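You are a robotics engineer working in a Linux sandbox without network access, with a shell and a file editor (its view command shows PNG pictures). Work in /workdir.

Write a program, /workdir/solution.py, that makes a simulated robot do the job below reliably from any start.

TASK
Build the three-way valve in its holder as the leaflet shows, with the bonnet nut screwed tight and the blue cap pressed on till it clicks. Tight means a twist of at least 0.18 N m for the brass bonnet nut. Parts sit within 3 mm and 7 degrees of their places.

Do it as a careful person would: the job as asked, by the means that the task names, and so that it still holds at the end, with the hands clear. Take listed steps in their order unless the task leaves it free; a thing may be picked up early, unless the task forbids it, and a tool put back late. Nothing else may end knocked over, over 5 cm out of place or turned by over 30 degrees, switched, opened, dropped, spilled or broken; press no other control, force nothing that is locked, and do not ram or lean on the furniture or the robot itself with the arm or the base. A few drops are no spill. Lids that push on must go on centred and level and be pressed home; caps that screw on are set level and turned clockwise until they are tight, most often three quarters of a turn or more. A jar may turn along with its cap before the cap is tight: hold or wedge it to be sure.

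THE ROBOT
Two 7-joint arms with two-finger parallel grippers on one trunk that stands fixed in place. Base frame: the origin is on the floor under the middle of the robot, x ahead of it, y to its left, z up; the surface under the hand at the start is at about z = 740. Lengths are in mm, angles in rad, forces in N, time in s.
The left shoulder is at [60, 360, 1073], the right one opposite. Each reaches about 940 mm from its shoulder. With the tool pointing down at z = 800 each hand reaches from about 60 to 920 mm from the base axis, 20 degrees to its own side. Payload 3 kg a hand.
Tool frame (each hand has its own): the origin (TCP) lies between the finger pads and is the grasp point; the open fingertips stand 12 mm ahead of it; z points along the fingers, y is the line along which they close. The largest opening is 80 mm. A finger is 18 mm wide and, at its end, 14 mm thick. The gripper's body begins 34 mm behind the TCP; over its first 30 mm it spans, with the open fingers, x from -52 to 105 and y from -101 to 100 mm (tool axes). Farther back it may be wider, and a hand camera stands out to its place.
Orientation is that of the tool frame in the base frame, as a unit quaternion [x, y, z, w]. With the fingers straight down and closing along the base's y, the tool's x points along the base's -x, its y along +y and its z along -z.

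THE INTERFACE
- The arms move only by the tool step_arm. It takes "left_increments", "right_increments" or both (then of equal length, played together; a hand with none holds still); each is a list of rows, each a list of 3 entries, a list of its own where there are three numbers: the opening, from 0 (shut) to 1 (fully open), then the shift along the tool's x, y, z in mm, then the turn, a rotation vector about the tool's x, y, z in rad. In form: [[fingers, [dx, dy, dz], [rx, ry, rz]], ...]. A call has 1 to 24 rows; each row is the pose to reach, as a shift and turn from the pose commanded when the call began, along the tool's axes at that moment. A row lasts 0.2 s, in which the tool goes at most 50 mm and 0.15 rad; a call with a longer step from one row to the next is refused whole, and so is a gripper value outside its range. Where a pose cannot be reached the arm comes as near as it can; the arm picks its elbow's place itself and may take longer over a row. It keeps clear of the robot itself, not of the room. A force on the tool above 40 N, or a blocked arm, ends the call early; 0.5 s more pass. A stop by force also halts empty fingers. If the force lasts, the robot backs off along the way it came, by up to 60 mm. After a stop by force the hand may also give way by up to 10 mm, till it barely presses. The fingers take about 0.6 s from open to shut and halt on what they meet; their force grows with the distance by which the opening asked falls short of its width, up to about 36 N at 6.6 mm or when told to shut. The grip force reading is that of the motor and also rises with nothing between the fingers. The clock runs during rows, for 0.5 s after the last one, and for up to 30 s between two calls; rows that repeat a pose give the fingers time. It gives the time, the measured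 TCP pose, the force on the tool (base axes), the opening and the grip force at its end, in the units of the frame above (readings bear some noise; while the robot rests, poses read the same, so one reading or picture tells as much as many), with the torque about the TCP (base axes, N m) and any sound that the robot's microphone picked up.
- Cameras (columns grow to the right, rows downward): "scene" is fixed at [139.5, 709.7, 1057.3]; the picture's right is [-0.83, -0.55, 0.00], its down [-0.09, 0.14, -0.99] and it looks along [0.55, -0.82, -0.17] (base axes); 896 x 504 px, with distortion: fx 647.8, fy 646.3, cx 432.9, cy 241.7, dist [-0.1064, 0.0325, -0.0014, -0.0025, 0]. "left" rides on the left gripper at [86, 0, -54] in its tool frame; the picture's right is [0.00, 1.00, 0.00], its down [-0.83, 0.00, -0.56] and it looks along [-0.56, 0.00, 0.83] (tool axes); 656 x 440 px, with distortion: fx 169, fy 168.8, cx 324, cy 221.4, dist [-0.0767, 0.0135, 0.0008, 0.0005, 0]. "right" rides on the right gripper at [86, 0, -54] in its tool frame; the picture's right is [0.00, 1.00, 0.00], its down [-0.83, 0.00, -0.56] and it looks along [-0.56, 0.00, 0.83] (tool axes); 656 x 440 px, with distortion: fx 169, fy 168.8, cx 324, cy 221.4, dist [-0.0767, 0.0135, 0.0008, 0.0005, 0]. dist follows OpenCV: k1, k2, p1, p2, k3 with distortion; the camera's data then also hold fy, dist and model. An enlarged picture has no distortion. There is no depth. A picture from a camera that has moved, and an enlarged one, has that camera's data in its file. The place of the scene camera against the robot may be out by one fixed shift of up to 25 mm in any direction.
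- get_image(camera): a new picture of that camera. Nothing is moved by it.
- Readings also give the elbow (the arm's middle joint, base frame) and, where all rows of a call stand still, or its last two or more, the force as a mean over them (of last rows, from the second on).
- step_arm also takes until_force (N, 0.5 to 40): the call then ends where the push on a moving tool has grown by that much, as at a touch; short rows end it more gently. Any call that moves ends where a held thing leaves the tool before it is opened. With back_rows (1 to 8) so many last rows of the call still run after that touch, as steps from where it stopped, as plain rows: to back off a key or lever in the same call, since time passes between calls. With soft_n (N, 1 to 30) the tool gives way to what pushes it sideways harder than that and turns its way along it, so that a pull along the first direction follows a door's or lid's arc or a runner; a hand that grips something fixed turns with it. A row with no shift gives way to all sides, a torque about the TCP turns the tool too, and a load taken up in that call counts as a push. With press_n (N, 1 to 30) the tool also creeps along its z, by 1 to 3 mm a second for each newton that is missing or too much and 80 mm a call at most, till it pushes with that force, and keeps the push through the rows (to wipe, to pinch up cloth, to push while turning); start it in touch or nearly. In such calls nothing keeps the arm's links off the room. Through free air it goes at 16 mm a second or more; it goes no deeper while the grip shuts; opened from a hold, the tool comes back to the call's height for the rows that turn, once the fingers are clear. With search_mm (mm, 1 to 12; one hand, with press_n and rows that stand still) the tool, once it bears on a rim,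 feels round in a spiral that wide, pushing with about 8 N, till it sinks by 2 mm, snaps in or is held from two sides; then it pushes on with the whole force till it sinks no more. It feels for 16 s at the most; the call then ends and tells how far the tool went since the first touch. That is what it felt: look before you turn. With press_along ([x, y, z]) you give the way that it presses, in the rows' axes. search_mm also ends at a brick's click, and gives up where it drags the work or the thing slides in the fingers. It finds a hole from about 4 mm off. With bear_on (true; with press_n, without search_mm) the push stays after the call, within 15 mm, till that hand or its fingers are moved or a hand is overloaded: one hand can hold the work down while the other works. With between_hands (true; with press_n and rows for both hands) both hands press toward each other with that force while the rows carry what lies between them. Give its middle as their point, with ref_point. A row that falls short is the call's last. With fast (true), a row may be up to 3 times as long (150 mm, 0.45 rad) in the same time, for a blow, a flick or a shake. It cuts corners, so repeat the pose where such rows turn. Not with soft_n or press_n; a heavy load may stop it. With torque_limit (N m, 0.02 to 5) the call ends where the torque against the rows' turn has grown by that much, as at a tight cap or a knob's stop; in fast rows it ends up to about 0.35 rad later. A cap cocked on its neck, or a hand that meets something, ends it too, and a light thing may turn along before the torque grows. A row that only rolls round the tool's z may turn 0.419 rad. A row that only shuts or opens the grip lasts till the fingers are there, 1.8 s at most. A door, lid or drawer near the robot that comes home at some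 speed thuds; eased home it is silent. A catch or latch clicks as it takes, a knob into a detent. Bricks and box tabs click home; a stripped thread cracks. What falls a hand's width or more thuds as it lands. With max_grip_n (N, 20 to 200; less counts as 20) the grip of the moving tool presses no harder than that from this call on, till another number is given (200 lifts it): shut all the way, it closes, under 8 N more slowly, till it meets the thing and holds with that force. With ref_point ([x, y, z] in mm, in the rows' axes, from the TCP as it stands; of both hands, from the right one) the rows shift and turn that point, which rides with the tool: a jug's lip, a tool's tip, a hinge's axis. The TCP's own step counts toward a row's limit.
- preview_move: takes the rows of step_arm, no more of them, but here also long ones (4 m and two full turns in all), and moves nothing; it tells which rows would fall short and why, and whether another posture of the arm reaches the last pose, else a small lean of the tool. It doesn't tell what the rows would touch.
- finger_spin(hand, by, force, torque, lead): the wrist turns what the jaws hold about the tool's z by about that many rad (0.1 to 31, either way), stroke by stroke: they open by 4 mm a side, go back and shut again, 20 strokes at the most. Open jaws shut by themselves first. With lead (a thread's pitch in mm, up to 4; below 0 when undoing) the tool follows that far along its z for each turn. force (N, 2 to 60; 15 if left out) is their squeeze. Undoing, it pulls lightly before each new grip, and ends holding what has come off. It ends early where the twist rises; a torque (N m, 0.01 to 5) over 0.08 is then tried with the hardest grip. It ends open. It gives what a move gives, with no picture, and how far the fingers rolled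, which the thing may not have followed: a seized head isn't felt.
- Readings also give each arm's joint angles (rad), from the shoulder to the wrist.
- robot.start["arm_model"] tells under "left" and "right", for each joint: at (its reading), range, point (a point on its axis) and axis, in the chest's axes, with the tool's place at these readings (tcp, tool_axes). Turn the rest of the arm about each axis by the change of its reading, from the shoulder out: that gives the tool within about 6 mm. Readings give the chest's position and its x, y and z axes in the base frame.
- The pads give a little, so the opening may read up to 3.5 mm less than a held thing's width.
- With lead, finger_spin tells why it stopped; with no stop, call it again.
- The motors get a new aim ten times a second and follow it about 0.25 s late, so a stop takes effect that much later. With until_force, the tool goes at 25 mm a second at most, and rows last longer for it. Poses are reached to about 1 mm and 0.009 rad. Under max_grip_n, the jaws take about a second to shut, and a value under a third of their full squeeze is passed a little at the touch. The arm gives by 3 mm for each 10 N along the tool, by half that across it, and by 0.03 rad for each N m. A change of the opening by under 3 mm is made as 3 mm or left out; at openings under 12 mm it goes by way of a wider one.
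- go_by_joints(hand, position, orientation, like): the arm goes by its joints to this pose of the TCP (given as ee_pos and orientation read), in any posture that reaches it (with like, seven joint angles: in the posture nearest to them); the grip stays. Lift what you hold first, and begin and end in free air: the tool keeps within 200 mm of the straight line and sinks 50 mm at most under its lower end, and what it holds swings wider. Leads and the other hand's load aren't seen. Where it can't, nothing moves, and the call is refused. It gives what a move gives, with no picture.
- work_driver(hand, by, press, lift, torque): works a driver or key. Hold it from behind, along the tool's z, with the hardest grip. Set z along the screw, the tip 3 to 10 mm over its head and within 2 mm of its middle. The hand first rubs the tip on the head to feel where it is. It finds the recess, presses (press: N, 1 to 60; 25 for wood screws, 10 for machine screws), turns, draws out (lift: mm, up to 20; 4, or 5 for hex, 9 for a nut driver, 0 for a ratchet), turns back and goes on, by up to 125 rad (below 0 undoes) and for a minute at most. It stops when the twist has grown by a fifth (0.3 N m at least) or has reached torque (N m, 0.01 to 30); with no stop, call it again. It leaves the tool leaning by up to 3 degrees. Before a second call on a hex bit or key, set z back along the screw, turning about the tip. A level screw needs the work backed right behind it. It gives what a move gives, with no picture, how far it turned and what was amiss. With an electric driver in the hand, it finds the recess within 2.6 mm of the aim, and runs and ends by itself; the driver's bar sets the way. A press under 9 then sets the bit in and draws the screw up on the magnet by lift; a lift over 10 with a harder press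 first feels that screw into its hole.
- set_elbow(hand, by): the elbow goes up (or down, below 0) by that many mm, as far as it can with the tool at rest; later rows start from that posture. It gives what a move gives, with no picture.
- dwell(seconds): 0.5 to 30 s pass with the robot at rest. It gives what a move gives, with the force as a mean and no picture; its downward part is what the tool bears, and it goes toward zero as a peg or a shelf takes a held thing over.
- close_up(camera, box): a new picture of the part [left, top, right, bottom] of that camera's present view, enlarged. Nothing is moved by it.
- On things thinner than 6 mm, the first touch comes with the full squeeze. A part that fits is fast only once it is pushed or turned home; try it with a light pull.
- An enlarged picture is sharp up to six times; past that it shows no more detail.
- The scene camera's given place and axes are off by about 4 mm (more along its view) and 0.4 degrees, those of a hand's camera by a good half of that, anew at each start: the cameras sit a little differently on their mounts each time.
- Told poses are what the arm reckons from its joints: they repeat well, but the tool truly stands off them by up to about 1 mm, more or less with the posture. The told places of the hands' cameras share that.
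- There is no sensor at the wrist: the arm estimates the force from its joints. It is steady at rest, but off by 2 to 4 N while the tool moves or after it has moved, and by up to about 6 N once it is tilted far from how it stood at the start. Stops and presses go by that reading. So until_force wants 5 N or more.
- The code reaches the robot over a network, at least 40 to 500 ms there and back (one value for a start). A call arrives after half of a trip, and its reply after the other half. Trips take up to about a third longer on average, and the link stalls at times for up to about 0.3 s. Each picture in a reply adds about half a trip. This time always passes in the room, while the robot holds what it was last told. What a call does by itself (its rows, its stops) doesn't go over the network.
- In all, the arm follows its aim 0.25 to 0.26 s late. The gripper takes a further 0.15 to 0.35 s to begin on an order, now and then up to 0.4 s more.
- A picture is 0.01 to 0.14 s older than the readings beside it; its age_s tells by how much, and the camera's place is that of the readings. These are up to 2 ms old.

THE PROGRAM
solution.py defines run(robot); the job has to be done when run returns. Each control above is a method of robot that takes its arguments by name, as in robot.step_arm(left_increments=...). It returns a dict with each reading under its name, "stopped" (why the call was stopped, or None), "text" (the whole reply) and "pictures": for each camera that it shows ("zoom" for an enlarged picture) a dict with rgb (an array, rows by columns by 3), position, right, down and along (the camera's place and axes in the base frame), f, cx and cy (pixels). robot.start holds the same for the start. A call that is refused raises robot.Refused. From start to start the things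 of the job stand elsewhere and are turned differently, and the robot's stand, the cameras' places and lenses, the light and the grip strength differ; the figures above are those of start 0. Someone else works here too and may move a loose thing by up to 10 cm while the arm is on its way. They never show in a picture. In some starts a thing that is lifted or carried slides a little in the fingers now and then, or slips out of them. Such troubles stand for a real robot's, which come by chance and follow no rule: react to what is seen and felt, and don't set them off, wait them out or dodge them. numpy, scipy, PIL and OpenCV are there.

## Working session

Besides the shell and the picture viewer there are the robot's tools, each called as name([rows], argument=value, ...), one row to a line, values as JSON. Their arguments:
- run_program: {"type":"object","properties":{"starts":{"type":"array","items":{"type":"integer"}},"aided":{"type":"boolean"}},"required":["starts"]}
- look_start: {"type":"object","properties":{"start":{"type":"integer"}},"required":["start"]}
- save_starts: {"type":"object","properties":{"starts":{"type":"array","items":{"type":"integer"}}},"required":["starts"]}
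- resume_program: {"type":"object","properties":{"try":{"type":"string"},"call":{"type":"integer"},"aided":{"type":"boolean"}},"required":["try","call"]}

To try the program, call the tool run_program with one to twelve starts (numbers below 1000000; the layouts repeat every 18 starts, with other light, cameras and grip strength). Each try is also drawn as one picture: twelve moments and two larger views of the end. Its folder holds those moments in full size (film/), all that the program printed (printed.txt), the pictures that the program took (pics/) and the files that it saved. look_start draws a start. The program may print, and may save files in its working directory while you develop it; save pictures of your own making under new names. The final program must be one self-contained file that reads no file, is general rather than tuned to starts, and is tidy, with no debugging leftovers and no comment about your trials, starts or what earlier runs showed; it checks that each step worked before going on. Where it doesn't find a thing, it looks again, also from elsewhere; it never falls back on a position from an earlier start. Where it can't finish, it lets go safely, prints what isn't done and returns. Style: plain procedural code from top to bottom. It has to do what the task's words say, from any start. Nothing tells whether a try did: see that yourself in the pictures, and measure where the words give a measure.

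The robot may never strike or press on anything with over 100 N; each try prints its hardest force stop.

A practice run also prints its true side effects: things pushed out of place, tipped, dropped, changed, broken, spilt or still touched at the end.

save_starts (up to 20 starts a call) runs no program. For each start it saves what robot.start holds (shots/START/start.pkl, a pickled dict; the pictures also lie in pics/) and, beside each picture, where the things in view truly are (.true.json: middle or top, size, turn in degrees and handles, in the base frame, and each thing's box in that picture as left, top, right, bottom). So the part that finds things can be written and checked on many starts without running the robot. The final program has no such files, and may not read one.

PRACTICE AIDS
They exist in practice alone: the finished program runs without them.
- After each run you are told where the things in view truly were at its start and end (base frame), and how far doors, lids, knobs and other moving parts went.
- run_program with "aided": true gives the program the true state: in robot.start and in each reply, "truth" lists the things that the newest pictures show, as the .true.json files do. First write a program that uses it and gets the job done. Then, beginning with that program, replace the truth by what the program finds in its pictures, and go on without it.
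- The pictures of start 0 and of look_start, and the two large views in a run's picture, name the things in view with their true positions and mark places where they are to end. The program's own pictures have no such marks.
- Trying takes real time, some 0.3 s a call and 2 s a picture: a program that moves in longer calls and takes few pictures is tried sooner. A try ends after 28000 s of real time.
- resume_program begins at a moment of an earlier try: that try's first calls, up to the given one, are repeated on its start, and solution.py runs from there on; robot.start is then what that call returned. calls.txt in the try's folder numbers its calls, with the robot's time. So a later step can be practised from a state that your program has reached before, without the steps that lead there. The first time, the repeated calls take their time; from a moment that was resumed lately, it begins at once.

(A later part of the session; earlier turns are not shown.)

View /tmp/a.png

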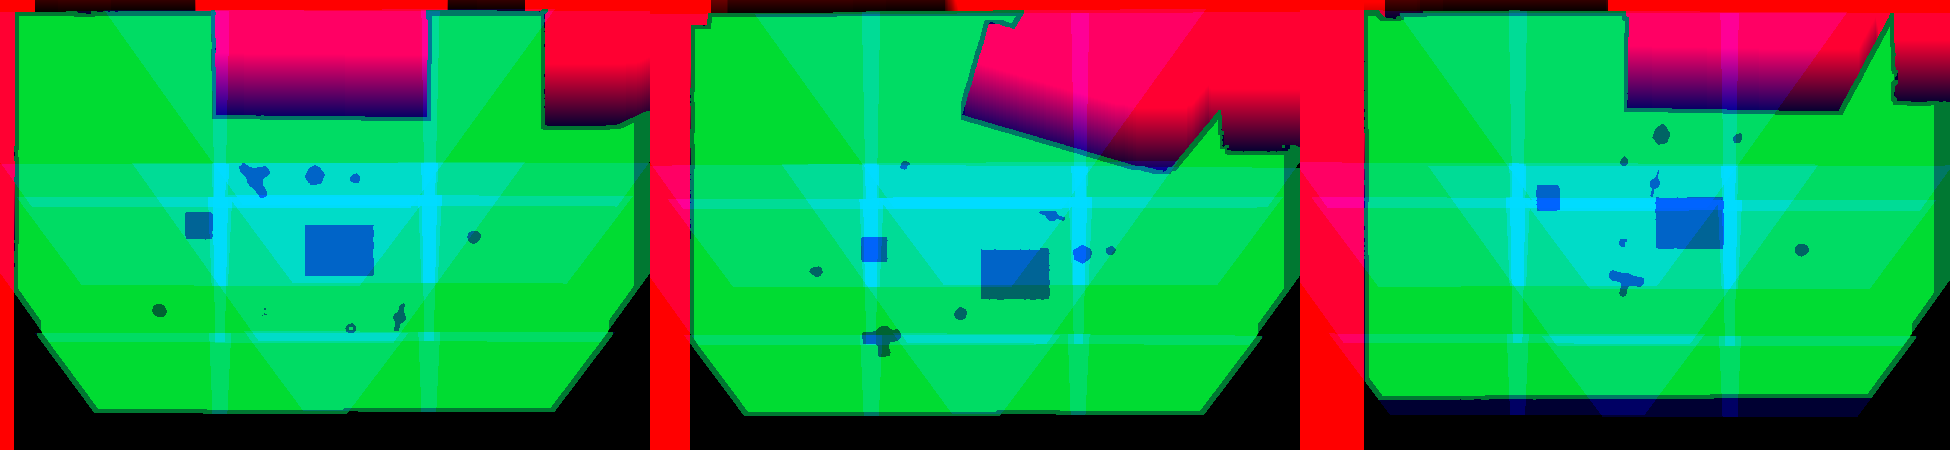

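```bash
cd /workdir; wc -l src/*.py; cat src/10_const.py src/20_fit.py
```

```text
   96 src/10_const.py
  282 src/20_fit.py
   70 src/25_models.py
  113 src/30_find.py
  200 src/40_robot.py
  196 src/50_plan.py
  187 src/60_look.py
  380 src/70_task.py
 1524 total
"""Builds the three-way valve in its holder.

The hand cameras are calibrated on the fingers, and all things are located by fitting solid models to the
edges in the pictures. Each part is measured on the table, in the hand and in its place.
Lengths are in mm, angles in rad, forces in N; poses are 4 x 4 matrices.
"""
import cv2
import numpy as np
from scipy import ndimage
from scipy.spatial.transform import Rotation

TABLE = 740.0
EDGE_CONTRAST = 0.03
PORTS = (0, -np.pi / 2, np.pi)
ORDER = ("body", "stem", "packing", "gland", "nut", "dust", "handle", "cap")
KEYED = ("body", "stem", "handle")

# The map of the table: its cells' size and middles.
CELL = 2.0
MAP_X, MAP_Y = np.meshgrid(np.arange(200, 1100, CELL), np.arange(-650, 650, CELL), indexing="ij")

# For each thing: its turn of symmetry, its radius, the height of its most telling face, and the ranges of its
# colour against that of the table (log green/red, log green/blue, log brightness).
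LOOKS = {
    "holder": (2 * np.pi, 60, 15, [(-0.4, -0.1), (-0.3, 0.0), (-3, 3)]),
    "stand": (np.pi / 2, 28, 14, [(-0.35, -0.17), (-0.16, 0.02), (0.05, 3)]),
    "body": (2 * np.pi, 26, 20, [(-0.7, -0.15), (0.12, 0.65), (-3, 3)]),
    "stem": (np.pi / 2, 9, 22, [(-0.35, -0.12), (-0.2, 0.02), (-0.3, 3)]),
    "packing": (0, 10, 7, [(-0.35, -0.17), (-0.16, 0.02), (-0.1, 3)]),
    "gland": (0, 13, 10, [(-0.32, -0.12), (-0.3, -0.08), (-3, 0.05)]),
    "nut": (np.pi / 3, 18, 18, [(-0.6, -0.18), (-0.15, 0.65), (-3, 3)]),
    "dust": (0, 12, 7, [(-0.7, -0.25), (0.6, 3), (-3, 3)]),
    "handle": (np.pi, 14, 9, [(-3, -0.65), (-0.3, 0.25), (-3, 3)]),
    "cap": (0, 9, 9, [(-0.15, 1), (-3, -0.4), (-3, 3)]),
}

HANDS = ("left", "right")
SIDE = {"left": 1, "right": -1}
PARKING = {"left": (380, 430, 1000), "right": (380, -410, 1000)}
DOWN = np.diag([-1.0, 1.0, -1.0])
UPPER_ARM, FOREARM, REACH = 326.6, 392.8, 710.0
TILTS = np.radians([0, 8, 14, 20, 25, 30, 34, -14, -24, -32, -40, -49])

# The hand camera: its place and pitch in the tool frame, and the lens of its full picture.
CAMERA_PLACE, CAMERA_PITCH = (85.3, 0, -55), np.radians(34.25)
LENS_F, LENS_CENTRE, LENS_BEND, PICTURE = 169.0, np.array([324, 221.4]), (-0.0767, 0.0135), np.array([656, 440])
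SURVEY_BOXES = ([130, 0, 330, 135], [318, 0, 518, 135], [130, 130, 330, 265], [318, 130, 518, 265])

# Edges of a fingertip in the tool frame, with y counted outward from the pad's face.
FINGER_LINES = np.array([[[7.24, 1.5, 10.37], [7.39, 8.0, 10.42]], [[8.68, 9.43, -5.2], [8.56, 9.48, 9.01]],
                         [[8.63, 14.37, -4.51], [8.55, 14.34, 8.02]], [[-8.62, 0.79, -5.91], [-8.67, 7.29, -6.06]],
                         [[8.0, 8.04, -6.22], [-8.0, 8.03, -6.25]]])

# For each part: the height over its foot that the pads' ends grip, and the good grips, each as the turn of the
# hand against the part (in degrees) and the width there.
GRIPS = {
    "body": (35.0, [(angle, 28.0) for angle in range(30, 360, 60)]),
    "stem": (60.7, [(angle, 7.0) for angle in range(0, 360, 90)]),
    "packing": (7.0, [(angle, 19.2) for angle in range(0, 360, 10)]),
    "gland": (8.5, [(angle, 26.0) for angle in range(0, 360, 10)]),
    "nut": (13.0, [(angle, 34.0) for angle in range(30, 360, 60)]),
    "dust": (5.2, [(angle, 24.0) for angle in range(0, 360, 10)]),
    "handle": (5.2, [(end + angle, 22.0) for end in (0, 180) for angle in range(-33, 34, 11)] + [(90, 56.0), (270, 56.0)]),
    "cap": (5.2, [(angle, 18.0) for angle in range(0, 360, 10)]),
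}

# For each part that has fallen over: the bars that can be gripped across, each as a point, its axis and its width.
BARS = {
    "body": [((0, 0, 42), 2, 28), ((0, -30, 12), 1, 23.6)],
    "stem": [((0, 0, 42), 2, 10)],
    "packing": [((0, 0, 4), 2, 19.2)],
    "gland": [((0, 0, 8), 2, 26)],
    "nut": [((0, 0, 11), 2, 39)],
    "dust": [((0, 0, 4), 2, 24)],
    "handle": [((0, 0, 10), 2, 55)],
    "cap": [((0, 0, 5), 2, 18)],
}

# The ways in which a part can rest other than upright: its turn about its axis and how far it is tipped, in degrees.
TUMBLES = {
    "body": [(-90, 90), (45, 122), (135, 122), (90, 133), (0, 133), (180, 133), (0, 180)],
    "stem": [(0, 90), (45, 90)],
    "packing": [(0, 90)],
    "gland": [(0, 180), (0, 90)],
    "nut": [(0, 180), (0, 90)],
    "dust": [(0, 90)],
    "handle": [(0, 180), (90, 154), (75, 90), (105, 90)],
    "cap": [(0, 180), (0, 90)],
}

# The height of each part's foot over the holder's when it is in its place, and the part's own height.
SEATS = {"body": 30.8, "stem": 47.6, "packing": 71.3, "gland": 79, "nut": 72.8, "dust": 95, "handle": 103, "cap": 115.6}
HEIGHTS = {"holder": 30, "stand": 14, "body": 51, "stem": 76, "packing": 8, "gland": 12, "nut": 22, "dust": 8,
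           "handle": 16, "cap": 12}
MIDDLES = {"body": (0, -6, 19)}
NUT_TWIST = 0.4
# ---------------------------------------------------------------- poses

def unit(v):
    return v / np.linalg.norm(v, axis=-1, keepdims=True)


def turn(vector):
    return Rotation.from_rotvec(np.asarray(vector, float)).as_matrix()


def pose_of(position=(0, 0, 0), axes=None):
    pose = np.eye(4)
    pose[:3, 3] = position
    if axes is not None:
        pose[:3, :3] = axes
    return pose


def upright(x, y, z, yaw=0.0):
    return pose_of((x, y, z), turn([0, 0, yaw]))


def shifted(pose, shift):
    """The pose moved along the axes of the frame that it is given in."""
    return pose_of(shift) @ pose


def carry(pose, points):
    return np.asarray(points, float) @ pose[:3, :3].T + pose[:3, 3]


def wrap(angle, period=2 * np.pi):
    return (angle + period / 2) % period - period / 2


def yaw_of(pose):
    return np.arctan2(pose[1, 0] - pose[0, 1], pose[0, 0] + pose[1, 1])


def heading_of(vector):
    return np.arctan2(vector[1], vector[0])


def angle_between(one, other):
    return Rotation.from_matrix(one[:3, :3] @ other[:3, :3].T).magnitude()


def lean_of(pose):
    return np.arccos(np.clip(pose[2, 2], -1, 1))


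# ---------------------------------------------------------------- solid models

def solid(profile, sides=None, pose=None, hole=False):
    """Round about z, with (radius, z) as its profile; or a prism whose sides stand out by the profile."""
    return {"profile": np.array(profile, float), "sides": sides, "hole": hole,
            "pose": np.eye(4) if pose is None else pose}


def polygon(distances, phase=0.0):
    angles = phase + 2 * np.pi * np.arange(len(distances)) / len(distances)
    return np.stack([np.cos(angles), np.sin(angles)], 1), np.array(distances, float)


def block(x, y, z, chamfer=0.0):
    """A box over the given ranges, with its top edges chamfered."""
    profile = [(0, z[0]), (0, z[1] - chamfer)] + ([(-chamfer, z[1])] if chamfer else [])
    return solid(profile, polygon([x[1], y[1], -x[0], -y[0]]))


def plate(corners, thickness):
    """A flat piece across y, with these (x, z) corners counterclockwise."""
    corners = np.array(corners, float)
    normals = unit(np.roll(corners, -1, 0) - corners) @ [[0, -1], [1, 0]]
    return solid([(0, -thickness / 2), (0, thickness / 2)], (normals, (normals * corners).sum(1)),
                 pose_of(axes=turn([np.pi / 2, 0, 0])))


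def placed(model, pose):
    return [dict(part, pose=pose @ part["pose"]) for part in model]


def inside(model, points, slack=0.15):
    flat = points.reshape(-1, 3).T.astype(np.float32)
    filled, hollow = np.zeros((2, flat.shape[1]), bool)
    for part in model:
        back = np.linalg.inv(part["pose"]).astype(np.float32)
        radii, heights = part["profile"].T
        give = -slack if part["hole"] else slack
        z = back[2, :3] @ flat + back[2, 3]
        level = np.flatnonzero((z > heights[0] + give) & (z < heights[-1] - give))
        across = back[:2, :3] @ flat[:, level] + back[:2, 3:]
        if part["sides"] is None:
            out = np.sqrt((across * across).sum(0))
        else:
            out = (part["sides"][0] @ across - part["sides"][1][:, None]).max(0, initial=-99)
        (hollow if part["hole"] else filled)[level[out < np.interp(z[level], heights, radii) - give]] = True
    return (filled & ~hollow).reshape(points.shape[:-1])


def solid_edges(part, eye, spacing):
    """Points and directions along the rims, corners and contours of one solid, in its own frame."""
    lines, points, tangents = [], [], []
    profile = part["profile"]
    if part["sides"] is None:
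        for radius, z in profile:
            angles = np.linspace(0, 2 * np.pi, max(8, int(2 * np.pi * radius / spacing)), endpoint=False)
            points.append(np.stack([radius * np.cos(angles), radius * np.sin(angles), 0 * angles + z], 1))
            tangents.append(np.stack([-np.sin(angles), np.cos(angles), 0 * angles], 1))
        for (r0, z0), (r1, z1) in zip(profile[:-1], profile[1:]):
            if z1 - z0 < 0.5 or part["hole"]:
                continue
            cosine = (r0 + (r1 - r0) / (z1 - z0) * (eye[2] - z0)) / max(np.hypot(eye[0], eye[1]), 1e-6)
            if abs(cosine) < 1:
                for angle in np.arctan2(eye[1], eye[0]) + np.array([-1, 1]) * np.arccos(cosine):
                    c, s = np.cos(angle), np.sin(angle)
                    lines.append(([r0 * c, r0 * s, z0], [r1 * c, r1 * s, z1]))
    else:
        normals, distances = part["sides"]
        pairs = np.stack([normals, np.roll(normals, -1, 0)], 1)
        loops = []
        for grown, z in profile:
            offsets = np.stack([distances, np.roll(distances, -1)], 1) + grown
            corners = np.linalg.solve(pairs, offsets[..., None])[..., 0]
            loops.append(np.column_stack([corners, np.full(len(corners), z)]))
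            lines += zip(loops[-1], np.roll(loops[-1], -1, 0))
        for lower, upper in zip(loops[:-1], loops[1:]):
            lines += zip(lower, upper)
    line_points, line_tangents = along_lines(lines, spacing)
    return np.vstack(points + [line_points]), np.vstack(tangents + [line_tangents])


def along_lines(lines, spacing):
    points, tangents = [np.zeros((0, 3))], [np.zeros((0, 3))]
    for start, end in np.array(lines, float):
        count = int(np.linalg.norm(end - start) / spacing)
        if count:
            points.append(start + np.outer((np.arange(count) + 0.5) / count, end - start))
            tangents.append(np.tile(unit(end - start), (count, 1)))
    return np.vstack(points), np.vstack(tangents)


def hidden(model, points, eye):
    steps = np.cumsum(np.linspace(0.3, 2.7, 60))
    return inside(model, points[:, None] + steps[:, None] * unit(eye - points)[:, None]).any(1)


def visible_edges(model, pose, view, spacing):
    """The edges of a model that a view shows, in the model's frame."""
    back = np.linalg.inv(pose)
    eye = carry(back, view["pose"][:3, 3])
    points, tangents = [], []
    for part in model:
        p, t = solid_edges(part, carry(np.linalg.inv(part["pose"]), eye), spacing)
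        points.append(carry(part["pose"], p))
        tangents.append(t @ part["pose"][:3, :3].T)
    points, tangents = np.vstack(points), np.vstack(tangents)
    shown = in_picture(view, project(view, carry(pose, points)), 3)
    points, tangents = points[shown], tangents[shown]
    shown = ~hidden(model, points, eye)
    for cover in view["covers"]:
        shown &= ~hidden(placed(cover, back), points, eye)
    return points[shown], tangents[shown]


# ---------------------------------------------------------------- pictures

def project(view, points):
    local = carry(np.linalg.inv(view["pose"]), points)
    return view["f"] * local[..., :2] / np.maximum(local[..., 2:], 1.0) + view["centre"]


def in_picture(view, pixels, margin=0):
    return ((pixels > margin) & (pixels < np.array(view["image"].shape[1::-1]) - 1 - margin)).all(-1)


def sample(image, pixels):
    flat = pixels.reshape(-1, 2).astype(np.float32)
    grid = np.pad(flat, ((0, -len(flat) % 1024 + 1024), (0, 0))).reshape(-1, 1024, 2)
    values = cv2.remap(image, grid, None, cv2.INTER_LINEAR, borderMode=cv2.BORDER_REPLICATE)
    return values.reshape((-1,) + image.shape[2:])[:len(flat)].reshape(pixels.shape[:-1] + image.shape[2:])


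def projected_edges(view, pose, points, tangents):
    """Pixels and picture normals of model edges."""
    pixels = project(view, carry(pose, points))
    along = unit(project(view, carry(pose, points + 0.05 * tangents)) - pixels + 1e-9)
    return pixels, np.stack([-along[..., 1], along[..., 0]], -1)


def nearest_edges(view, pixels, normals, reach):
    """How far along each normal the picture has an edge, and a weight that is 0 where it has none."""
    offsets = np.arange(-reach - 1.5, reach + 1.6, 0.5)
    along = np.stack([normals[:, 1], -normals[:, 0]], 1)
    line = pixels[:, None] + offsets[:, None] * normals[:, None]
    colours = sum(sample(view["image"], line + k * along[:, None]) for k in (-1.5, 0, 1.5)) / 3
    change = np.linalg.norm(colours[:, 4:] - colours[:, :-4], axis=-1)
    level = colours[:, 2:-2].mean(-1)
    before, here, after = change[:, :-2], change[:, 1:-1], change[:, 2:]
    offsets = offsets[3:-3]
    contrast = here / (level[:, 1:-1] + 40)
    peak = (here >= before) & (here > after) & (contrast > EDGE_CONTRAST)
    strength = np.minimum(contrast / (4 * EDGE_CONTRAST), 1)
    best = (peak * np.sqrt(contrast) * np.exp(-(offsets / reach) ** 2)).argmax(1)
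    pick = (np.arange(len(pixels)), best)
    fine = 0.25 * (before[pick] - after[pick]) / np.minimum(before[pick] - 2 * here[pick] + after[pick], -1e-6)
    return offsets[best] + fine * peak[pick], strength[pick] * peak[pick]


def fit_edges(views, edges, pose, spread, reaches, prior=None):
    """Moves a pose till the edges lie on those of the pictures.

    edges(view, pose) gives the model's points and directions; spread holds how far the shifts and turns
    (along the frame's axes) may leave the prior. Returns the pose and the share of edges that were found.
    """
    prior = pose if prior is None else prior
    stiffness = 1 / np.maximum(spread, 1e-6) ** 2
    for number, reach in enumerate(reaches):
        if number % 3 == 0:
            shapes = [edges(view, pose) for view in views]
        slopes, gaps, weights = [np.zeros((0, 6))], [np.zeros(0)], [np.zeros(0)]
        for view, (points, tangents) in zip(views, shapes):
            if not len(points):
                continue
            pixels, normals = projected_edges(view, pose, points, tangents)
            gap, weight = nearest_edges(view, pixels, normals, reach)
            spots = carry(pose, points)
            slope = np.stack([((project(view, spots + 0.01 * axis) - pixels) * normals).sum(1) / 0.01
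                              for axis in np.eye(3)], 1)
            slopes.append(np.hstack([slope, np.cross(spots - pose[:3, 3], slope)]))
            gaps.append(gap)
            weights.append(weight)
        slope, gap, weight = np.vstack(slopes), np.concatenate(gaps), np.concatenate(weights)
        if len(gap) < 10:
            return pose, 0.0
        off = np.r_[pose[:3, 3] - prior[:3, 3], Rotation.from_matrix(pose[:3, :3] @ prior[:3, :3].T).as_rotvec()]
        step = np.zeros(6)
        for width in (0.6 * reach, 0.4 * reach, 0.25 * reach):
            trust = 0.1 * weight / (1 + ((gap - slope @ step) / max(width, 0.5)) ** 2) ** 2
            step = np.linalg.solve(slope.T @ (trust[:, None] * slope) + np.diag(stiffness),
                                   slope.T @ (trust * gap) - stiffness * off)
        pose = pose_of(pose[:3, 3] + step[:3], turn(step[3:]) @ pose[:3, :3])
    return pose, float(np.mean((weight > 0) & (np.abs(gap - slope @ step) < 1.0)))


def edge_field(view, blur):
    """The direction of the picture's edges as a doubled angle, spread over so many pixels."""
    blur = max(1, int(round(blur)))
    if blur not in view["fields"]:
        image = view["image"]
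        gx, gy = (cv2.Sobel(image, cv2.CV_32F, dx, 1 - dx) / 4 for dx in (1, 0))
        xx, yy, xy = (gx * gx).sum(2), (gy * gy).sum(2), (gx * gy).sum(2)
        floor = (3 * EDGE_CONTRAST * (image.mean(2) + 40)) ** 2
        field = np.dstack([xx - yy, 2 * xy]) / (xx + yy + floor)[..., None]
        view["fields"][blur] = cv2.GaussianBlur(field, (0, 0), blur) * np.hypot(blur, 1.5) / 1.5
    return view["fields"][blur]


def scan_edges(views, edges, pose, shifts, tolerance):
    """How well the edges match the pictures, from 0 to about 1, at each of these shifts of a pose."""
    total, count = np.zeros(len(shifts)), 0
    for view in views:
        points, tangents = edges(view, pose)
        if len(points) < 8:
            continue
        _, normals = projected_edges(view, pose, points, tangents)
        doubled = np.stack([normals[:, 0] ** 2 - normals[:, 1] ** 2, 2 * normals[:, 0] * normals[:, 1]], 1)
        pixels = project(view, carry(pose, points) + shifts[:, None])
        field = edge_field(view, tolerance * pixels_per_mm(view, pose[:3, 3]))
        match = np.minimum((sample(field, pixels) * doubled).sum(-1), 1.0) * in_picture(view, pixels)
        total += match.sum(1)
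        count += len(points)
    return total / max(count, 1)


def pixels_per_mm(view, point):
    return view["f"] / max(carry(np.linalg.inv(view["pose"]), point)[2], 30.0)


def grid(step, x, y, z=0.0):
    ranges = [step * np.arange(-int(r / step), int(r / step) + 1) for r in (x, y, z)]
    return np.stack(np.meshgrid(*ranges), -1).reshape(-1, 3)
```

```bash
cd /workdir; cat src/25_models.py src/30_find.py
```

```text
# ---------------------------------------------------------------- the things

def port_axis(azimuth, height):
    return upright(0, 0, height, azimuth) @ pose_of(axes=turn([0, np.pi / 2, 0]))


def ring(radius, bottom, top):
    return [solid([(radius, bottom + 0.3), (radius, top - 0.5), (radius - 0.5, top)]),
            solid([(5.3, 0), (5.3, top - 0.8), (6.1, top)], hole=True)]


def holder_model():
    model = [block((-70, 70), (-52, 52), (0, 11.7)), block((-46, 46), (-42, 26), (11.7, 30))]
    for side in (-1, 1):
        for x, y in (((12.4, 32), (-32, -12.4)), ((14.1, 34), (12.4, 24))):
            model.append(block(sorted(side * np.array(x)), y, (30, 44.5), 2.4))
    return model


def body_model():
    model = [solid([(13.8, 0.5), (13.8, 28)]), solid([(0, 28), (0, 35.2), (-0.8, 36)], polygon([13.75] * 6)),
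             solid([(12.5, 36), (12.5, 39.2)]), solid([(14, 39.2), (14, 48.6), (12.2, 50.5)]),
             solid([(9.9, 20), (9.9, 49.8), (10.6, 50.5)], hole=True)]
    for azimuth in PORTS:
        axis = port_axis(azimuth, 12)
        model += [solid([(10.6, 8), (10.6, 24.4)], pose=axis), solid([(11.8, 24.4), (11.8, 36), (9.9, 38)], pose=axis),
                  solid([(7.6, 25), (7.6, 38)], pose=axis, hole=True)]
    return model


def stem_model():
    return [solid([(9.6, 0.5), (9.6, 23), (9, 23.6)]), solid([(5, 23.6), (5, 53.6), (4.2, 54.5)]),
            solid([(0, 54.5), (0, 65.4), (-0.9, 66.3)], polygon([3.5] * 4)),
            solid([(2.3, 66.3), (2.3, 72), (2.8, 73), (2.8, 74.5), (1.7, 76)])]


def handle_model():
    wing = [plate([(9, 0.3), (26.5, 0.3), (28.2, 12.5), (26.2, 15.7), (19, 15.7), (9, 8.4)], 5.4)]
    hub = [solid([(11, 0.3), (11, 11.4), (10.4, 12)]), solid([(0, 0), (0, 12)], polygon([3.8] * 4), hole=True)]
    return hub + wing + placed(wing, upright(0, 0, 0, np.pi))


MODELS = {
    "holder": holder_model(),
    "stand": [block((-26, 26), (-26, 26), (0, 14)), solid([(10.3, 2), (10.3, 14)], hole=True)],
    "body": body_model(),
    "stem": stem_model(),
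    "packing": ring(9.6, 0, 8),
    "gland": ring(13, 4, 12) + [solid([(9.5, 0), (9.5, 4.3)])],
    "nut": [solid([(0, 0), (0, 20.3), (-1.7, 22)], polygon([17] * 6)),
            solid([(14.4, 0), (14.4, 18)], hole=True), solid([(5.6, 17), (5.6, 22)], hole=True)],
    "dust": ring(12, 0, 8),
    "handle": handle_model(),
    "cap": [solid([(9, 0), (9, 9.7), (7.5, 12)]), solid([(3.7, 0), (2.9, 0.9), (2.9, 9)], hole=True)],
}
OUTLINES = {name: np.vstack([carry(part["pose"], solid_edges(part, np.array([0, 0, 999]), 1.5)[0]) for part in model])
            for name, model in MODELS.items()}


def middle(name, pose):
    return carry(pose, MIDDLES.get(name, [0, 0, HEIGHTS[name] / 2]))


def rest_poses(name, tumble, point):
    """The poses of a thing that rests in one way with its middle over a point, at all turns that differ."""
    spin, tip = np.radians(tumble)
    pose = pose_of(axes=turn([0, tip, 0]) @ turn([0, 0, spin]))
    pose[:3, 3] = -middle(name, pose) * [1, 1, 0] - [0, 0, carry(pose, OUTLINES[name])[:, 2].min() if tip else 0]
    period = LOOKS[name][0] if tumble[1] % 180 == 0 else 2 * np.pi
    return [upright(*point, yaw) @ pose for yaw in np.arange(0, max(period - 1e-3, 1e-3), np.radians(10))]
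# ---------------------------------------------------------------- finding things

def tones(view):
    """The picture's colours against that of the table."""
    if "tones" not in view:
        logs = np.log(view["image"] + 6)
        both = np.dstack([logs[..., 1] - logs[..., 0], logs[..., 1] - logs[..., 2], logs.mean(2)])
        spots = both[::4, ::4].reshape(-1, 3)
        green = spots[(spots[:, 0] > 0.17) & (spots[:, 0] < 0.5) & (spots[:, 1] > 0.02) & (spots[:, 1] < 0.25)]
        view["tones"] = both - (np.median(green, 0) if len(green) > 200 else np.array([0.29, 0.12, 4.6], np.float32))
    return view["tones"]


def coloured(view, ranges):
    low, high = np.array(ranges, float).T
    return cv2.inRange(tones(view), low, high).astype(np.float32) / 255


def on_map(views, ranges, height):
    """For each view, which cells of the map it shows at this height, and which of them have the colour."""
    cells = np.dstack([MAP_X, MAP_Y, np.full(MAP_X.shape, TABLE + height)])
    for view in views:
        pixels = project(view, cells)
        shown = in_picture(view, pixels)
        yield shown, shown * cv2.remap(coloured(view, ranges), pixels.astype(np.float32), None, cv2.INTER_LINEAR)


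def bare_table(views):
    bare = np.zeros(MAP_X.shape, bool)
    for _, green in on_map(views, [(-0.11, 0.11), (-0.08, 0.08), (-1.2, 0.7)], 0):
        bare |= green > 0.5
    return ndimage.binary_opening(bare, np.ones((3, 3)))


def furniture_heights(bare):
    """The heights of large things: the leaflet rises steeply from its near edge, and a wall may end the table."""
    large = ndimage.binary_opening(~np.pad(bare, 80, "edge"), np.ones((11, 11)))
    labels, count = ndimage.label(large)
    areas = np.bincount(labels.ravel()) * CELL ** 2
    large = (large & (areas[labels] > 35000))[80:-80, 80:-80] & (np.cumsum(bare, 0) > 20)
    depth = np.cumsum(large, 0) * CELL
    heights = large * np.minimum(5 + 2 * ndimage.maximum_filter1d(depth, 41, 1), 270)
    return np.where(bare.sum(0) < 20, 270, heights)


def open_table(bare, furniture):
    """The cells where loose things can be."""
    closed = ndimage.minimum_filter(ndimage.maximum_filter(bare, 25), 25, mode="constant")
    return ndimage.minimum_filter(ndimage.binary_fill_holes(closed) & (furniture == 0), 9)


def colour_peaks(views, name, allowed, count):
    """The likeliest places of a thing by its colour and size."""
    _, radius, height, ranges = LOOKS[name]
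    shown, hits = map(sum, zip(*on_map(views, ranges, height)))
    share = (hits / np.maximum(shown, 1)).astype(np.float32)
    blurred = [cv2.GaussianBlur(share, (0, 0), k * radius / CELL) for k in (0.6, 1.3)]
    score = (blurred[0] - blurred[1]) * allowed
    peaks = np.flatnonzero((score == ndimage.maximum_filter(score, int(2 * radius / CELL))) & (score > 0.04))
    peaks = peaks[np.argsort(-score.flat[peaks])][:count]
    return [(np.array([MAP_X.flat[k], MAP_Y.flat[k], TABLE]), score.flat[k]) for k in peaks]


def model_edges(model, spacing):
    return lambda view, pose: visible_edges(model, pose, view, spacing)


def refine(views, model, pose, spread, reach, prior=None):
    """Fits a model from a pose that is within about reach (mm) of the truth."""
    scale = np.mean([pixels_per_mm(view, pose[:3, 3]) for view in views])
    reaches = np.maximum(np.array([1, 0.8, 0.6, 0.4, 0.3, 0.2]) * reach * scale, 2)
    return fit_edges(views, model_edges(model, max(0.6, 3 / scale)), pose, np.array(spread, float), reaches, prior)


def best_match(views, model, poses, shifts, tolerance):
    scores = np.array([scan_edges(views, model_edges(model, 2 * tolerance), pose, shifts, tolerance)
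                       for pose in poses])
    which, shift = np.unravel_index(scores.argmax(), scores.shape)
    return shifted(poses[which], shifts[shift])


def showing(views, point, count=3):
    """The sharpest of the views that show a point."""
    views = [view for view in views if in_picture(view, project(view, point), 12)]
    return sorted(views, key=lambda view: -pixels_per_mm(view, point))[:count]


def match_resting(views, name, poses, span, tolerance):
    """The best fit of a thing that rests within a span (mm) of one of these poses, and the share of edges found."""
    start = best_match(views, MODELS[name], poses, grid(tolerance, span, span), tolerance)
    level = abs(start[2, 2]) > 0.999
    rocking = 0 if level else 0.06
    spread = [9, 9, 0.5, rocking, rocking, 0.3 * (len(poses) > 1)]
    return refine(views, MODELS[name], start, spread, 2.3 * tolerance)


def search(views, name, allowed):
    """The best match of a thing in these views, as a pose and its quality."""
    radius = LOOKS[name][1]
    peaks = [point for point, _ in colour_peaks(views, name, allowed, 6)]
    best = None, 0.0
    for tumbles in ([(0, 0)], TUMBLES.get(name, [])):
        for point in peaks:
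            near = showing(views, point + [0, 0, LOOKS[name][2]])
            for tumble in tumbles if near else []:
                span = 30 if name == "stem" and tumble[1] else min(3 + 0.45 * radius, 14)
                pose, share = match_resting(near, name, rest_poses(name, tumble, point), span, 0.6 + max(radius, span) / 30)
                if DEBUG and share < .45: print('   ', name, tumble, point[:2], pose[:3, 3].round(1), round(share, 2))
                if share > best[1]:
                    best = pose, share
            if best[1] > 0.45:
                return best
    return best
```

```bash
cd /workdir; cat src/40_robot.py src/50_plan.py
```

```text
# ---------------------------------------------------------------- moving

class Trouble(Exception):
    """Something that keeps the job from going on."""


def tool_pose(position, yaw, tilt=0.0):
    """The hand pointing down; at yaw 0 its camera is toward the robot, and a tilt above 0 lowers the camera."""
    return pose_of(position, turn([0, 0, yaw]) @ DOWN @ turn([0, -tilt, 0]))


def tool_yaw(pose):
    return np.arctan2(-pose[0, 1], pose[1, 1])


def other(hand):
    return "right" if hand == "left" else "left"


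def shoulder(hand):
    return np.array([60.0, 360.0 * SIDE[hand], 1073.0])


def bearing(hand, pose):
    x, y, _ = carry(pose, [0, 0, -100]) - shoulder(hand)
    return np.arctan2(y, x)


def wrist_turn(hand, pose):
    """How far the last joint stands from the middle of its range."""
    return wrap(tool_yaw(pose) - bearing(hand, pose) + SIDE[hand] * np.pi / 4)


def wrist(hand, pose):
    """Where the wrist is, from the shoulder."""
    flange = carry(pose, [0, 0, -207]) - shoulder(hand)
    return flange - 88 * unit(flange - (flange @ pose[:3, 2]) * pose[:3, 2])


def stretch(hand, pose):
    return np.linalg.norm(wrist(hand, pose))


def wrist_bend(hand, pose):
    """By how much the tool points more steeply down than the forearm."""
    x, y, z = wrist(hand, pose)
    length = min(stretch(hand, pose), UPPER_ARM + FOREARM - 1)
    forearm = np.arccos((FOREARM ** 2 + length ** 2 - UPPER_ARM ** 2) / (2 * FOREARM * length)) + 0.21
    return np.arctan2(-pose[2, 2], pose[:2, 2] @ unit(np.array([x, y]))) - forearm - np.arctan2(-z, np.hypot(x, y))


def reachable(hand, pose):
    """Whether an arm gets to a pose without turning its wrist over or coming near the other, parked one."""
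    twist = abs(wrist_turn(hand, pose))
    apart = np.linalg.norm((carry(pose, [0, 0, -100]) - PARKING[other(hand)])[:2])
    return (230 < stretch(hand, pose) < REACH and apart > 300
            and twist < 2.55 and wrist_bend(hand, pose) > 0.3 * max(twist, 1) - 0.55)


def measured(rig, hand):
    reading = rig["reading"]
    return pose_of(reading[hand + "_ee_pos"], Rotation.from_quat(reading[hand + "_orientation"]).as_matrix())


def width(rig, hand):
    return rig["reading"][hand + "_width"]


def play(rig, hand, poses, **options):
    """Leads a hand through the poses, a row for each. Returns why it was stopped, or None."""
    for first in range(0, len(poses), 24):
        back = np.linalg.inv(rig["aim"][hand])
        steps = [back @ pose for pose in poses[first:first + 24]]
        rows = [[rig["opening"][hand] / 80, step[:3, 3].tolist(),
                 Rotation.from_matrix(step[:3, :3]).as_rotvec().tolist()] for step in steps]
        reading = rig["reading"] = rig["robot"].step_arm(**{hand + "_increments": rows}, **options)
        rig["aim"][hand] = rig["aim"][hand] @ steps[-1]
        rig["heard"] += str(reading.get("heard", ""))
        if DEBUG: log_move(rig, hand, options)
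        stopped = reading["stopped"] or ("out of reach" if "out of reach" in reading["text"] else None)
        if stopped or "press_n" in options:
            rig["aim"][hand] = shifted(measured(rig, hand), rig["offset"][hand])
        if rig["held"][hand] and (width(rig, hand) < 2 or "left the tool" in reading["text"]):
            name, rig["held"][hand] = rig["held"][hand][0], None
            raise Trouble(f"the {name} has slipped out of the hand")
        if stopped:
            return stopped
    return None


def path(hand, start, end, step):
    """Poses along a straight line, turning the way round that the wrist allows."""
    swing = wrist_turn(hand, end) + bearing(hand, end) - wrist_turn(hand, start) - bearing(hand, start)
    rest = Rotation.from_matrix(turn([0, 0, -swing]) @ end[:3, :3] @ start[:3, :3].T).as_rotvec()
    shift = end[:3, 3] - start[:3, 3]
    count = int(max(np.linalg.norm(shift) / step, (abs(swing) + np.linalg.norm(rest)) / 0.14)) + 1
    return [pose_of(start[:3, 3] + k * shift, turn([0, 0, k * swing]) @ turn(k * rest) @ start[:3, :3])
            for k in np.arange(1, count + 1) / count]


def route(rig, hand, stations, step):
    poses = [rig["aim"][hand]]
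    for station in stations:
        poses += path(hand, poses[-1], station, step) if not np.allclose(station, poses[-1]) else []
    return poses[1:] or poses


def move(rig, hand, *stations, step=35.0, settle=3):
    """Moves a hand through free air by way of these poses."""
    poses = route(rig, hand, stations, step)
    stopped = play(rig, hand, poses + poses[-1:] * settle)
    if stopped:
        raise Trouble(f"the {hand} arm was stopped on its way ({stopped})")


def feel(rig, hand, *stations, force, step=2.0):
    """Moves a hand slowly by way of these poses till it touches something. Tells whether it did."""
    return play(rig, hand, route(rig, hand, stations, step), until_force=force) is not None


def raise_elbow(rig, hand):
    """Keeps the forearm of a tilted hand off the table."""
    if rig["aim"][hand][2, 2] > -0.95:
        rig["reading"] = rig["robot"].set_elbow(hand=hand, by=120)
        if DEBUG: print('  elbow', rig['reading'][hand + '_joint angles'], (measured(rig, hand) - rig['aim'][hand])[:3, 3].round(1), extra(rig['reading']))


def at_height(pose, z):
    return shifted(pose, [0, 0, z - pose[2, 3]])


def set_opening(rig, hand, opening, **options):
    rig["opening"][hand] = float(opening)
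    play(rig, hand, [rig["aim"][hand]] * 3, **options)


# ---------------------------------------------------------------- looking

def camera_mount():
    c, s = np.cos(CAMERA_PITCH), np.sin(CAMERA_PITCH)
    return pose_of(CAMERA_PLACE, np.array([[0, 1, 0], [-c, 0, -s], [-s, 0, c]]).T)


def finger_model(opening):
    """The fingers in the tool frame, a little larger than they are."""
    return [block((-x, x), sorted(side * (opening / 2 + np.array(y))), z) for side in (-1, 1)
            for x, y, z in ((9.3, (-0.2, 15), (-8, 12.3)), (11, (3, 28), (-40, -8)))]


def picture(rig, hand, box):
    """An enlarged picture as a view. It also tells where the hand is more finely than the readings do."""
    shot = rig["robot"].close_up(camera=hand, box=[float(edge) for edge in box])["pictures"]["zoom"]
    axes = Rotation.from_matrix(np.stack([shot["right"], shot["down"], shot["along"]], 1)).as_matrix()
    tool = rig["aim"][hand] = pose_of(shot["position"], axes) @ np.linalg.inv(camera_mount())
    rig["offset"][hand] = (tool - measured(rig, hand))[:3, 3]
    view = {"pose": tool @ rig["mount"][hand], "f": shot["f"], "centre": np.array([shot["cx"], shot["cy"]]),
            "image": cv2.GaussianBlur(shot["rgb"].astype(np.float32), (0, 0), 0.7), "fields": {},
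            "tool": tool, "width": width(rig, hand), "covers": [placed(finger_model(width(rig, hand)), tool)]}
    if DEBUG: log_view(rig, hand, view, shot)
    return view


def look_at(rig, hand, point, radius):
    """A view that takes in a ball about a point."""
    local = carry(np.linalg.inv(rig["aim"][hand] @ rig["mount"][hand]), point)
    ball = local + radius * unit(grid(1, 1, 1, 1) + 1e-9)
    flat = ball[:, :2] / np.maximum(ball[:, 2:], 20)
    square = np.minimum((flat ** 2).sum(1, keepdims=True), 4)
    pixels = LENS_F * flat * (1 + LENS_BEND[0] * square + LENS_BEND[1] * square ** 2) + LENS_CENTRE
    size = PICTURE * np.clip((np.ptp(pixels, axis=0) / PICTURE).max(), 1 / 6, 0.6)
    corner = np.clip((pixels.min(0) + pixels.max(0) - size) / 2, 0, PICTURE - size)
    return picture(rig, hand, [*corner, *(corner + size)])


def finger_edges(view, pose):
    lines = np.concatenate([(FINGER_LINES + [0, view["width"] / 2, 0]) * [1, side, 1] for side in (-1, 1)])
    points, tangents = along_lines(lines, 0.6)
    shown = in_picture(view, project(view, carry(pose, points)), 3)
    return points[shown], tangents[shown]


def calibrate(rig, hand):
    """Finds how a hand's camera sits on its mount from the pictures of its fingers."""
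    views = []
    for opening, columns in ((8, [324]), (80, [235, 413])):
        set_opening(rig, hand, opening)
        set_opening(rig, hand, opening)
        views += [dict(picture(rig, hand, [u - 55, 252, u + 55, 326]), pose=camera_mount()) for u in columns]
    shifts = grid(0.8, 10, 6, 12)
    scores = scan_edges(views, finger_edges, np.eye(4), shifts, 0.5)
    fits = []
    for _ in range(4):
        best = shifts[scores.argmax()]
        scores[np.linalg.norm(shifts - best, axis=1) < 2.5] = -1
        fits.append(fit_edges(views, finger_edges, pose_of(best), np.array([9, 9, 9, 0.003, 0.003, 0.003]),
                              [8, 6, 4, 3, 2, 2]))
    fingers, share = max(fits, key=lambda fit: fit[1])
    if DEBUG: print('calib', hand, fingers[:3, 3].round(1), round(share, 2))
    rig["mount"][hand] = np.linalg.inv(fingers) @ camera_mount()
    return share > 0.6
# ---------------------------------------------------------------- keeping track of the table

def cells_near(point, radius):
    return np.hypot(MAP_X - point[0], MAP_Y - point[1]) < radius


def cells_under(points):
    cells = np.round((points[..., :2] - [MAP_X[0, 0], MAP_Y[0, 0]]) / CELL).astype(int)
    return tuple(np.clip(cells, 0, np.array(MAP_X.shape) - 1).T)


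def heights_of(name, pose):
    """The map of a thing's heights over the table."""
    heights = np.zeros(MAP_X.shape)
    near = cells_near(pose[:3, 3], 95)
    levels = np.arange(1, top_of(name, pose) - TABLE + 3, 2.0)
    points = np.stack(np.broadcast_arrays(MAP_X[near, None], MAP_Y[near, None], TABLE + levels), -1)
    filled = inside(placed([part for part in MODELS[name] if not part["hole"]], pose), points, -1.0)
    heights[near] = (filled * (levels + 1)).max(1)
    return heights


def top_of(name, pose):
    return carry(pose, OUTLINES[name])[:, 2].max()


def note(rig, name, pose):
    """Remembers where a thing is; None for one that is in the hand or lost."""
    rig["poses"].pop(name, None)
    rig["heights"].pop(name, None)
    if pose is not None:
        rig["poses"][name], rig["heights"][name] = pose, heights_of(name, pose)


def obstacles(rig, but=None):
    return np.max([rig["furniture"]] + [heights for name, heights in rig["heights"].items() if name != but], 0)


# ---------------------------------------------------------------- planning

def hand_points(opening):
    """Points on the underside of the fingers, the gripper's body and its camera, in the tool frame."""
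    boxes = [((-9, 9), side * (opening / 2 + np.array(y)), (z, z)) for side in (-1, 1)
             for y, z in (((0, 15), 12), ((0, 28), -10))]
    boxes += [((-21, 21), (-102, 102), (-34, -34)), ((-50, 50), (-35, 35), (-40, -40)),
              ((-26, -26), (-102, 102), (-95, -60)), ((26, 26), (-102, 102), (-95, -60)),
              ((52, 96), (-24, 24), (-50, -50)), ((112, 112), (-24, 24), (-75, -66))]
    ranges = [[np.linspace(low, high, int(abs(high - low) / 4) + 1) for low, high in box] for box in boxes]
    return np.vstack([np.stack(np.meshgrid(*axes), -1).reshape(-1, 3) for axes in ranges])


def loaded_points(rig, hand):
    """The points of a hand as it is now, and of what it holds."""
    points = hand_points(max(rig["opening"][hand], width(rig, hand)))
    if rig["held"][hand] is None:
        return points
    name, held = rig["held"][hand]
    return np.vstack([points, carry(held, OUTLINES[name])])


def with_wrist(hand, pose, points):
    """A hand's points at a pose, and points under the wrist, which comes low when the hand is tilted."""
    discs = ((carry(pose, [0, 0, -170]), 50, 45), (shoulder(hand) + wrist(hand, pose), 90, 62))
    return np.vstack([carry(pose, points)] + [centre + grid(6, r, r) - [0, 0, drop] for centre, r, drop in discs])


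def margins(heights):
    """The obstacles grown by more and more, each with the margin that this gives."""
    return [(margin, ndimage.maximum_filter(heights, 2 * int(margin / CELL) + 1)) for margin in (2, 6, 12, 20)]


def clearance(grown, points):
    """By about how many mm these points keep off the obstacles."""
    cells, kept = cells_under(points), 0
    for margin, heights in grown:
        below = heights[cells]
        if (points[:, 2] - TABLE < below + np.where(below > 0, 3 + margin / 4, 0.3)).any():
            break
        kept = margin
    return kept


def within_reach(hand, pose):
    inward = -unit(wrist(hand, pose) * [1, 1, 0])
    return shifted(pose, 1.1 * max(stretch(hand, pose) - REACH, 0) * inward)


def travel(rig, hand, target):
    """Goes to a pose through free air, over whatever is in the way. A load is carried low."""
    start = rig["aim"][hand]
    poses = [within_reach(hand, pose) for pose in [start] + path(hand, start, target, 25)]
    along = np.linspace(0, np.linalg.norm((target - start)[:2, 3]), len(poses))
    loaded = rig["held"][hand] is not None
    least = 28 if loaded or along[-1] < 130 else 100
    floor = TABLE + np.maximum(ndimage.maximum_filter(obstacles(rig), 17) + 12, least)
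    points = loaded_points(rig, hand)
    heights = np.array([pose[2, 3] for pose in poses])
    needed = heights + [(floor[cells_under(spots)] - spots[:, 2]).max()
                        for spots in (with_wrist(hand, pose, points) for pose in poses)]
    if loaded:
        heights[1:-1] = heights.min()
    heights = (np.maximum(heights, needed) - 1.5 * np.abs(along - along[:, None])).max(1)
    move(rig, hand, *map(at_height, poses, heights), target)


def park(rig, hand):
    home = tool_pose(PARKING[hand], 0)
    if np.linalg.norm((rig["aim"][hand] - home)[:3, 3]) > 20:
        travel(rig, hand, home)


def take_turn(rig, hand):
    """Gets the other arm out of the way."""
    park(rig, other(hand))


def free_pose(rig, hand, poses):
    """The first of these poses that a hand reaches with room to spare, or None."""
    grown, points = margins(obstacles(rig)), loaded_points(rig, hand)
    return next((pose for pose in poses
                 if reachable(hand, pose) and clearance(grown, with_wrist(hand, pose, points)) >= 12), None)


def grasp_poses(name, pose):
    """Tool poses for gripping a part as it rests, each with the part's width there."""
    grips = [(point, heading_of(pose[:, axis]) + angle, size) for point, axis, size in BARS[name]
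             for angle in (0, np.pi) if abs(pose[2, axis]) < 0.8 and pose[2, 2] < 0.8]
    if abs(pose[2, 2]) >= 0.8:
        height, turns = GRIPS[name]
        grips += [((0, 0, height), heading_of(pose[:, 0]) + np.radians(angle), size) for angle, size in turns]
    ground = max(carry(pose, OUTLINES[name])[:, 2].min(), TABLE)
    for tilt in TILTS:
        for point, yaw, size in grips:
            grasp = tool_pose(carry(pose, point), yaw, tilt) @ pose_of([0, 0, -8])
            lowest = ground + 12 * np.cos(tilt) + 9 * abs(np.sin(tilt)) + 0.9
            yield at_height(grasp, max(grasp[2, 3], lowest)), size


def drawn_back(pose, by=30):
    return pose @ pose_of([0, 0, -by])


def fouls(name, pose, grasp, opening):
    """Whether the open hand would meet a part on its way to a grasp."""
    points = np.vstack([carry(drawn_back(grasp, by), hand_points(opening)) for by in range(0, 31, 6)])
    return inside(placed(MODELS[name], pose), points, -2.0).any()


def choose_grasp(rig, name, drawback):
    """The best way to grip a part, as hand, tool pose, width and opening, or None.

    drawback(hand, grasp) tells how badly a grasp serves later on.
    """
    pose = rig["poses"][name]
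    options = [(drawback(hand, grasp) + abs(wrap(tool_yaw(grasp) - bearing(hand, grasp)))
                + max(stretch(hand, grasp) - 660, 0) / 15, hand, grasp, size)
               for grasp, size in grasp_poses(name, pose) for hand in HANDS
               if reachable(hand, grasp) and reachable(hand, drawn_back(grasp))]
    grown = margins(obstacles(rig, name))
    best, best_cost = None, np.inf
    for base, hand, grasp, size in sorted(options, key=lambda option: option[0]):
        for spare in (22, 11) if base + 3 < best_cost else ():
            room = clearance(grown, with_wrist(hand, grasp, hand_points(size + spare)))
            cost = base + 60 / max(room, 1) + (22 - spare) / 4
            if room and cost < best_cost and not fouls(name, pose, grasp, size + spare):
                best, best_cost = (hand, grasp, size, size + spare), cost
    return best


def resting_goals(rig, hand):
    """Tool poses that leave a held part at rest on a free spot; those first that leave it most nearly upright."""
    name, held = rig["held"][hand]
    now, heights = rig["aim"][hand], obstacles(rig)
    ways = []
    for tilt in np.radians(np.arange(-52, 51, 2)):
        tool = tool_pose((0, 0, 0), 0, tilt)
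        lean = np.degrees(lean_of(tool @ held))
        foot, fingers = (carry(tool, points)[:, 2].min() for points in (carry(held, OUTLINES[name]), hand_points(20)))
        if foot - fingers < 10:
            tool = shifted(tool, -middle(name, tool @ held) * [1, 1, 0] - [0, 0, min(foot, fingers)])
            ways.append((lean + 1.2 * abs(wrap(lean, 90)) + max(foot - fingers, 0), tool))
    room = np.minimum(ndimage.distance_transform_edt((heights == 0) & rig["table"]) * CELL - LOOKS[name][1],
                      0.5 * ndimage.distance_transform_edt(heights < 40) * CELL)[::10, ::10].ravel()
    spots = np.stack([MAP_X[::10, ::10].ravel(), MAP_Y[::10, ::10].ravel()], 1)
    outward = spots - shoulder(hand)[:2]
    for _, tool in sorted(ways, key=lambda way: way[0]):
        lying = abs((tool @ held)[2, 2]) < 0.7
        off = np.abs(np.linalg.norm(outward, axis=1) - (470 if lying else 580)) - (70 if lying else 180)
        cost = np.linalg.norm(spots - now[:2, 3], axis=1) + 12 * np.maximum(65 - room, 0) + 20 * np.maximum(off, 0)
        for spot in [spot for spot in np.argsort(cost)[:300] if room[spot] > 25]:
            if lying:
                yaws = [heading_of(outward[spot]) - heading_of((tool @ held)[:, 2])]
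            else:
                yaws = tool_yaw(now) + np.radians([0, 30, -30, 60, -60, 120, -120, 180])
            for yaw in yaws:
                yield upright(*spots[spot], TABLE, yaw) @ tool
```

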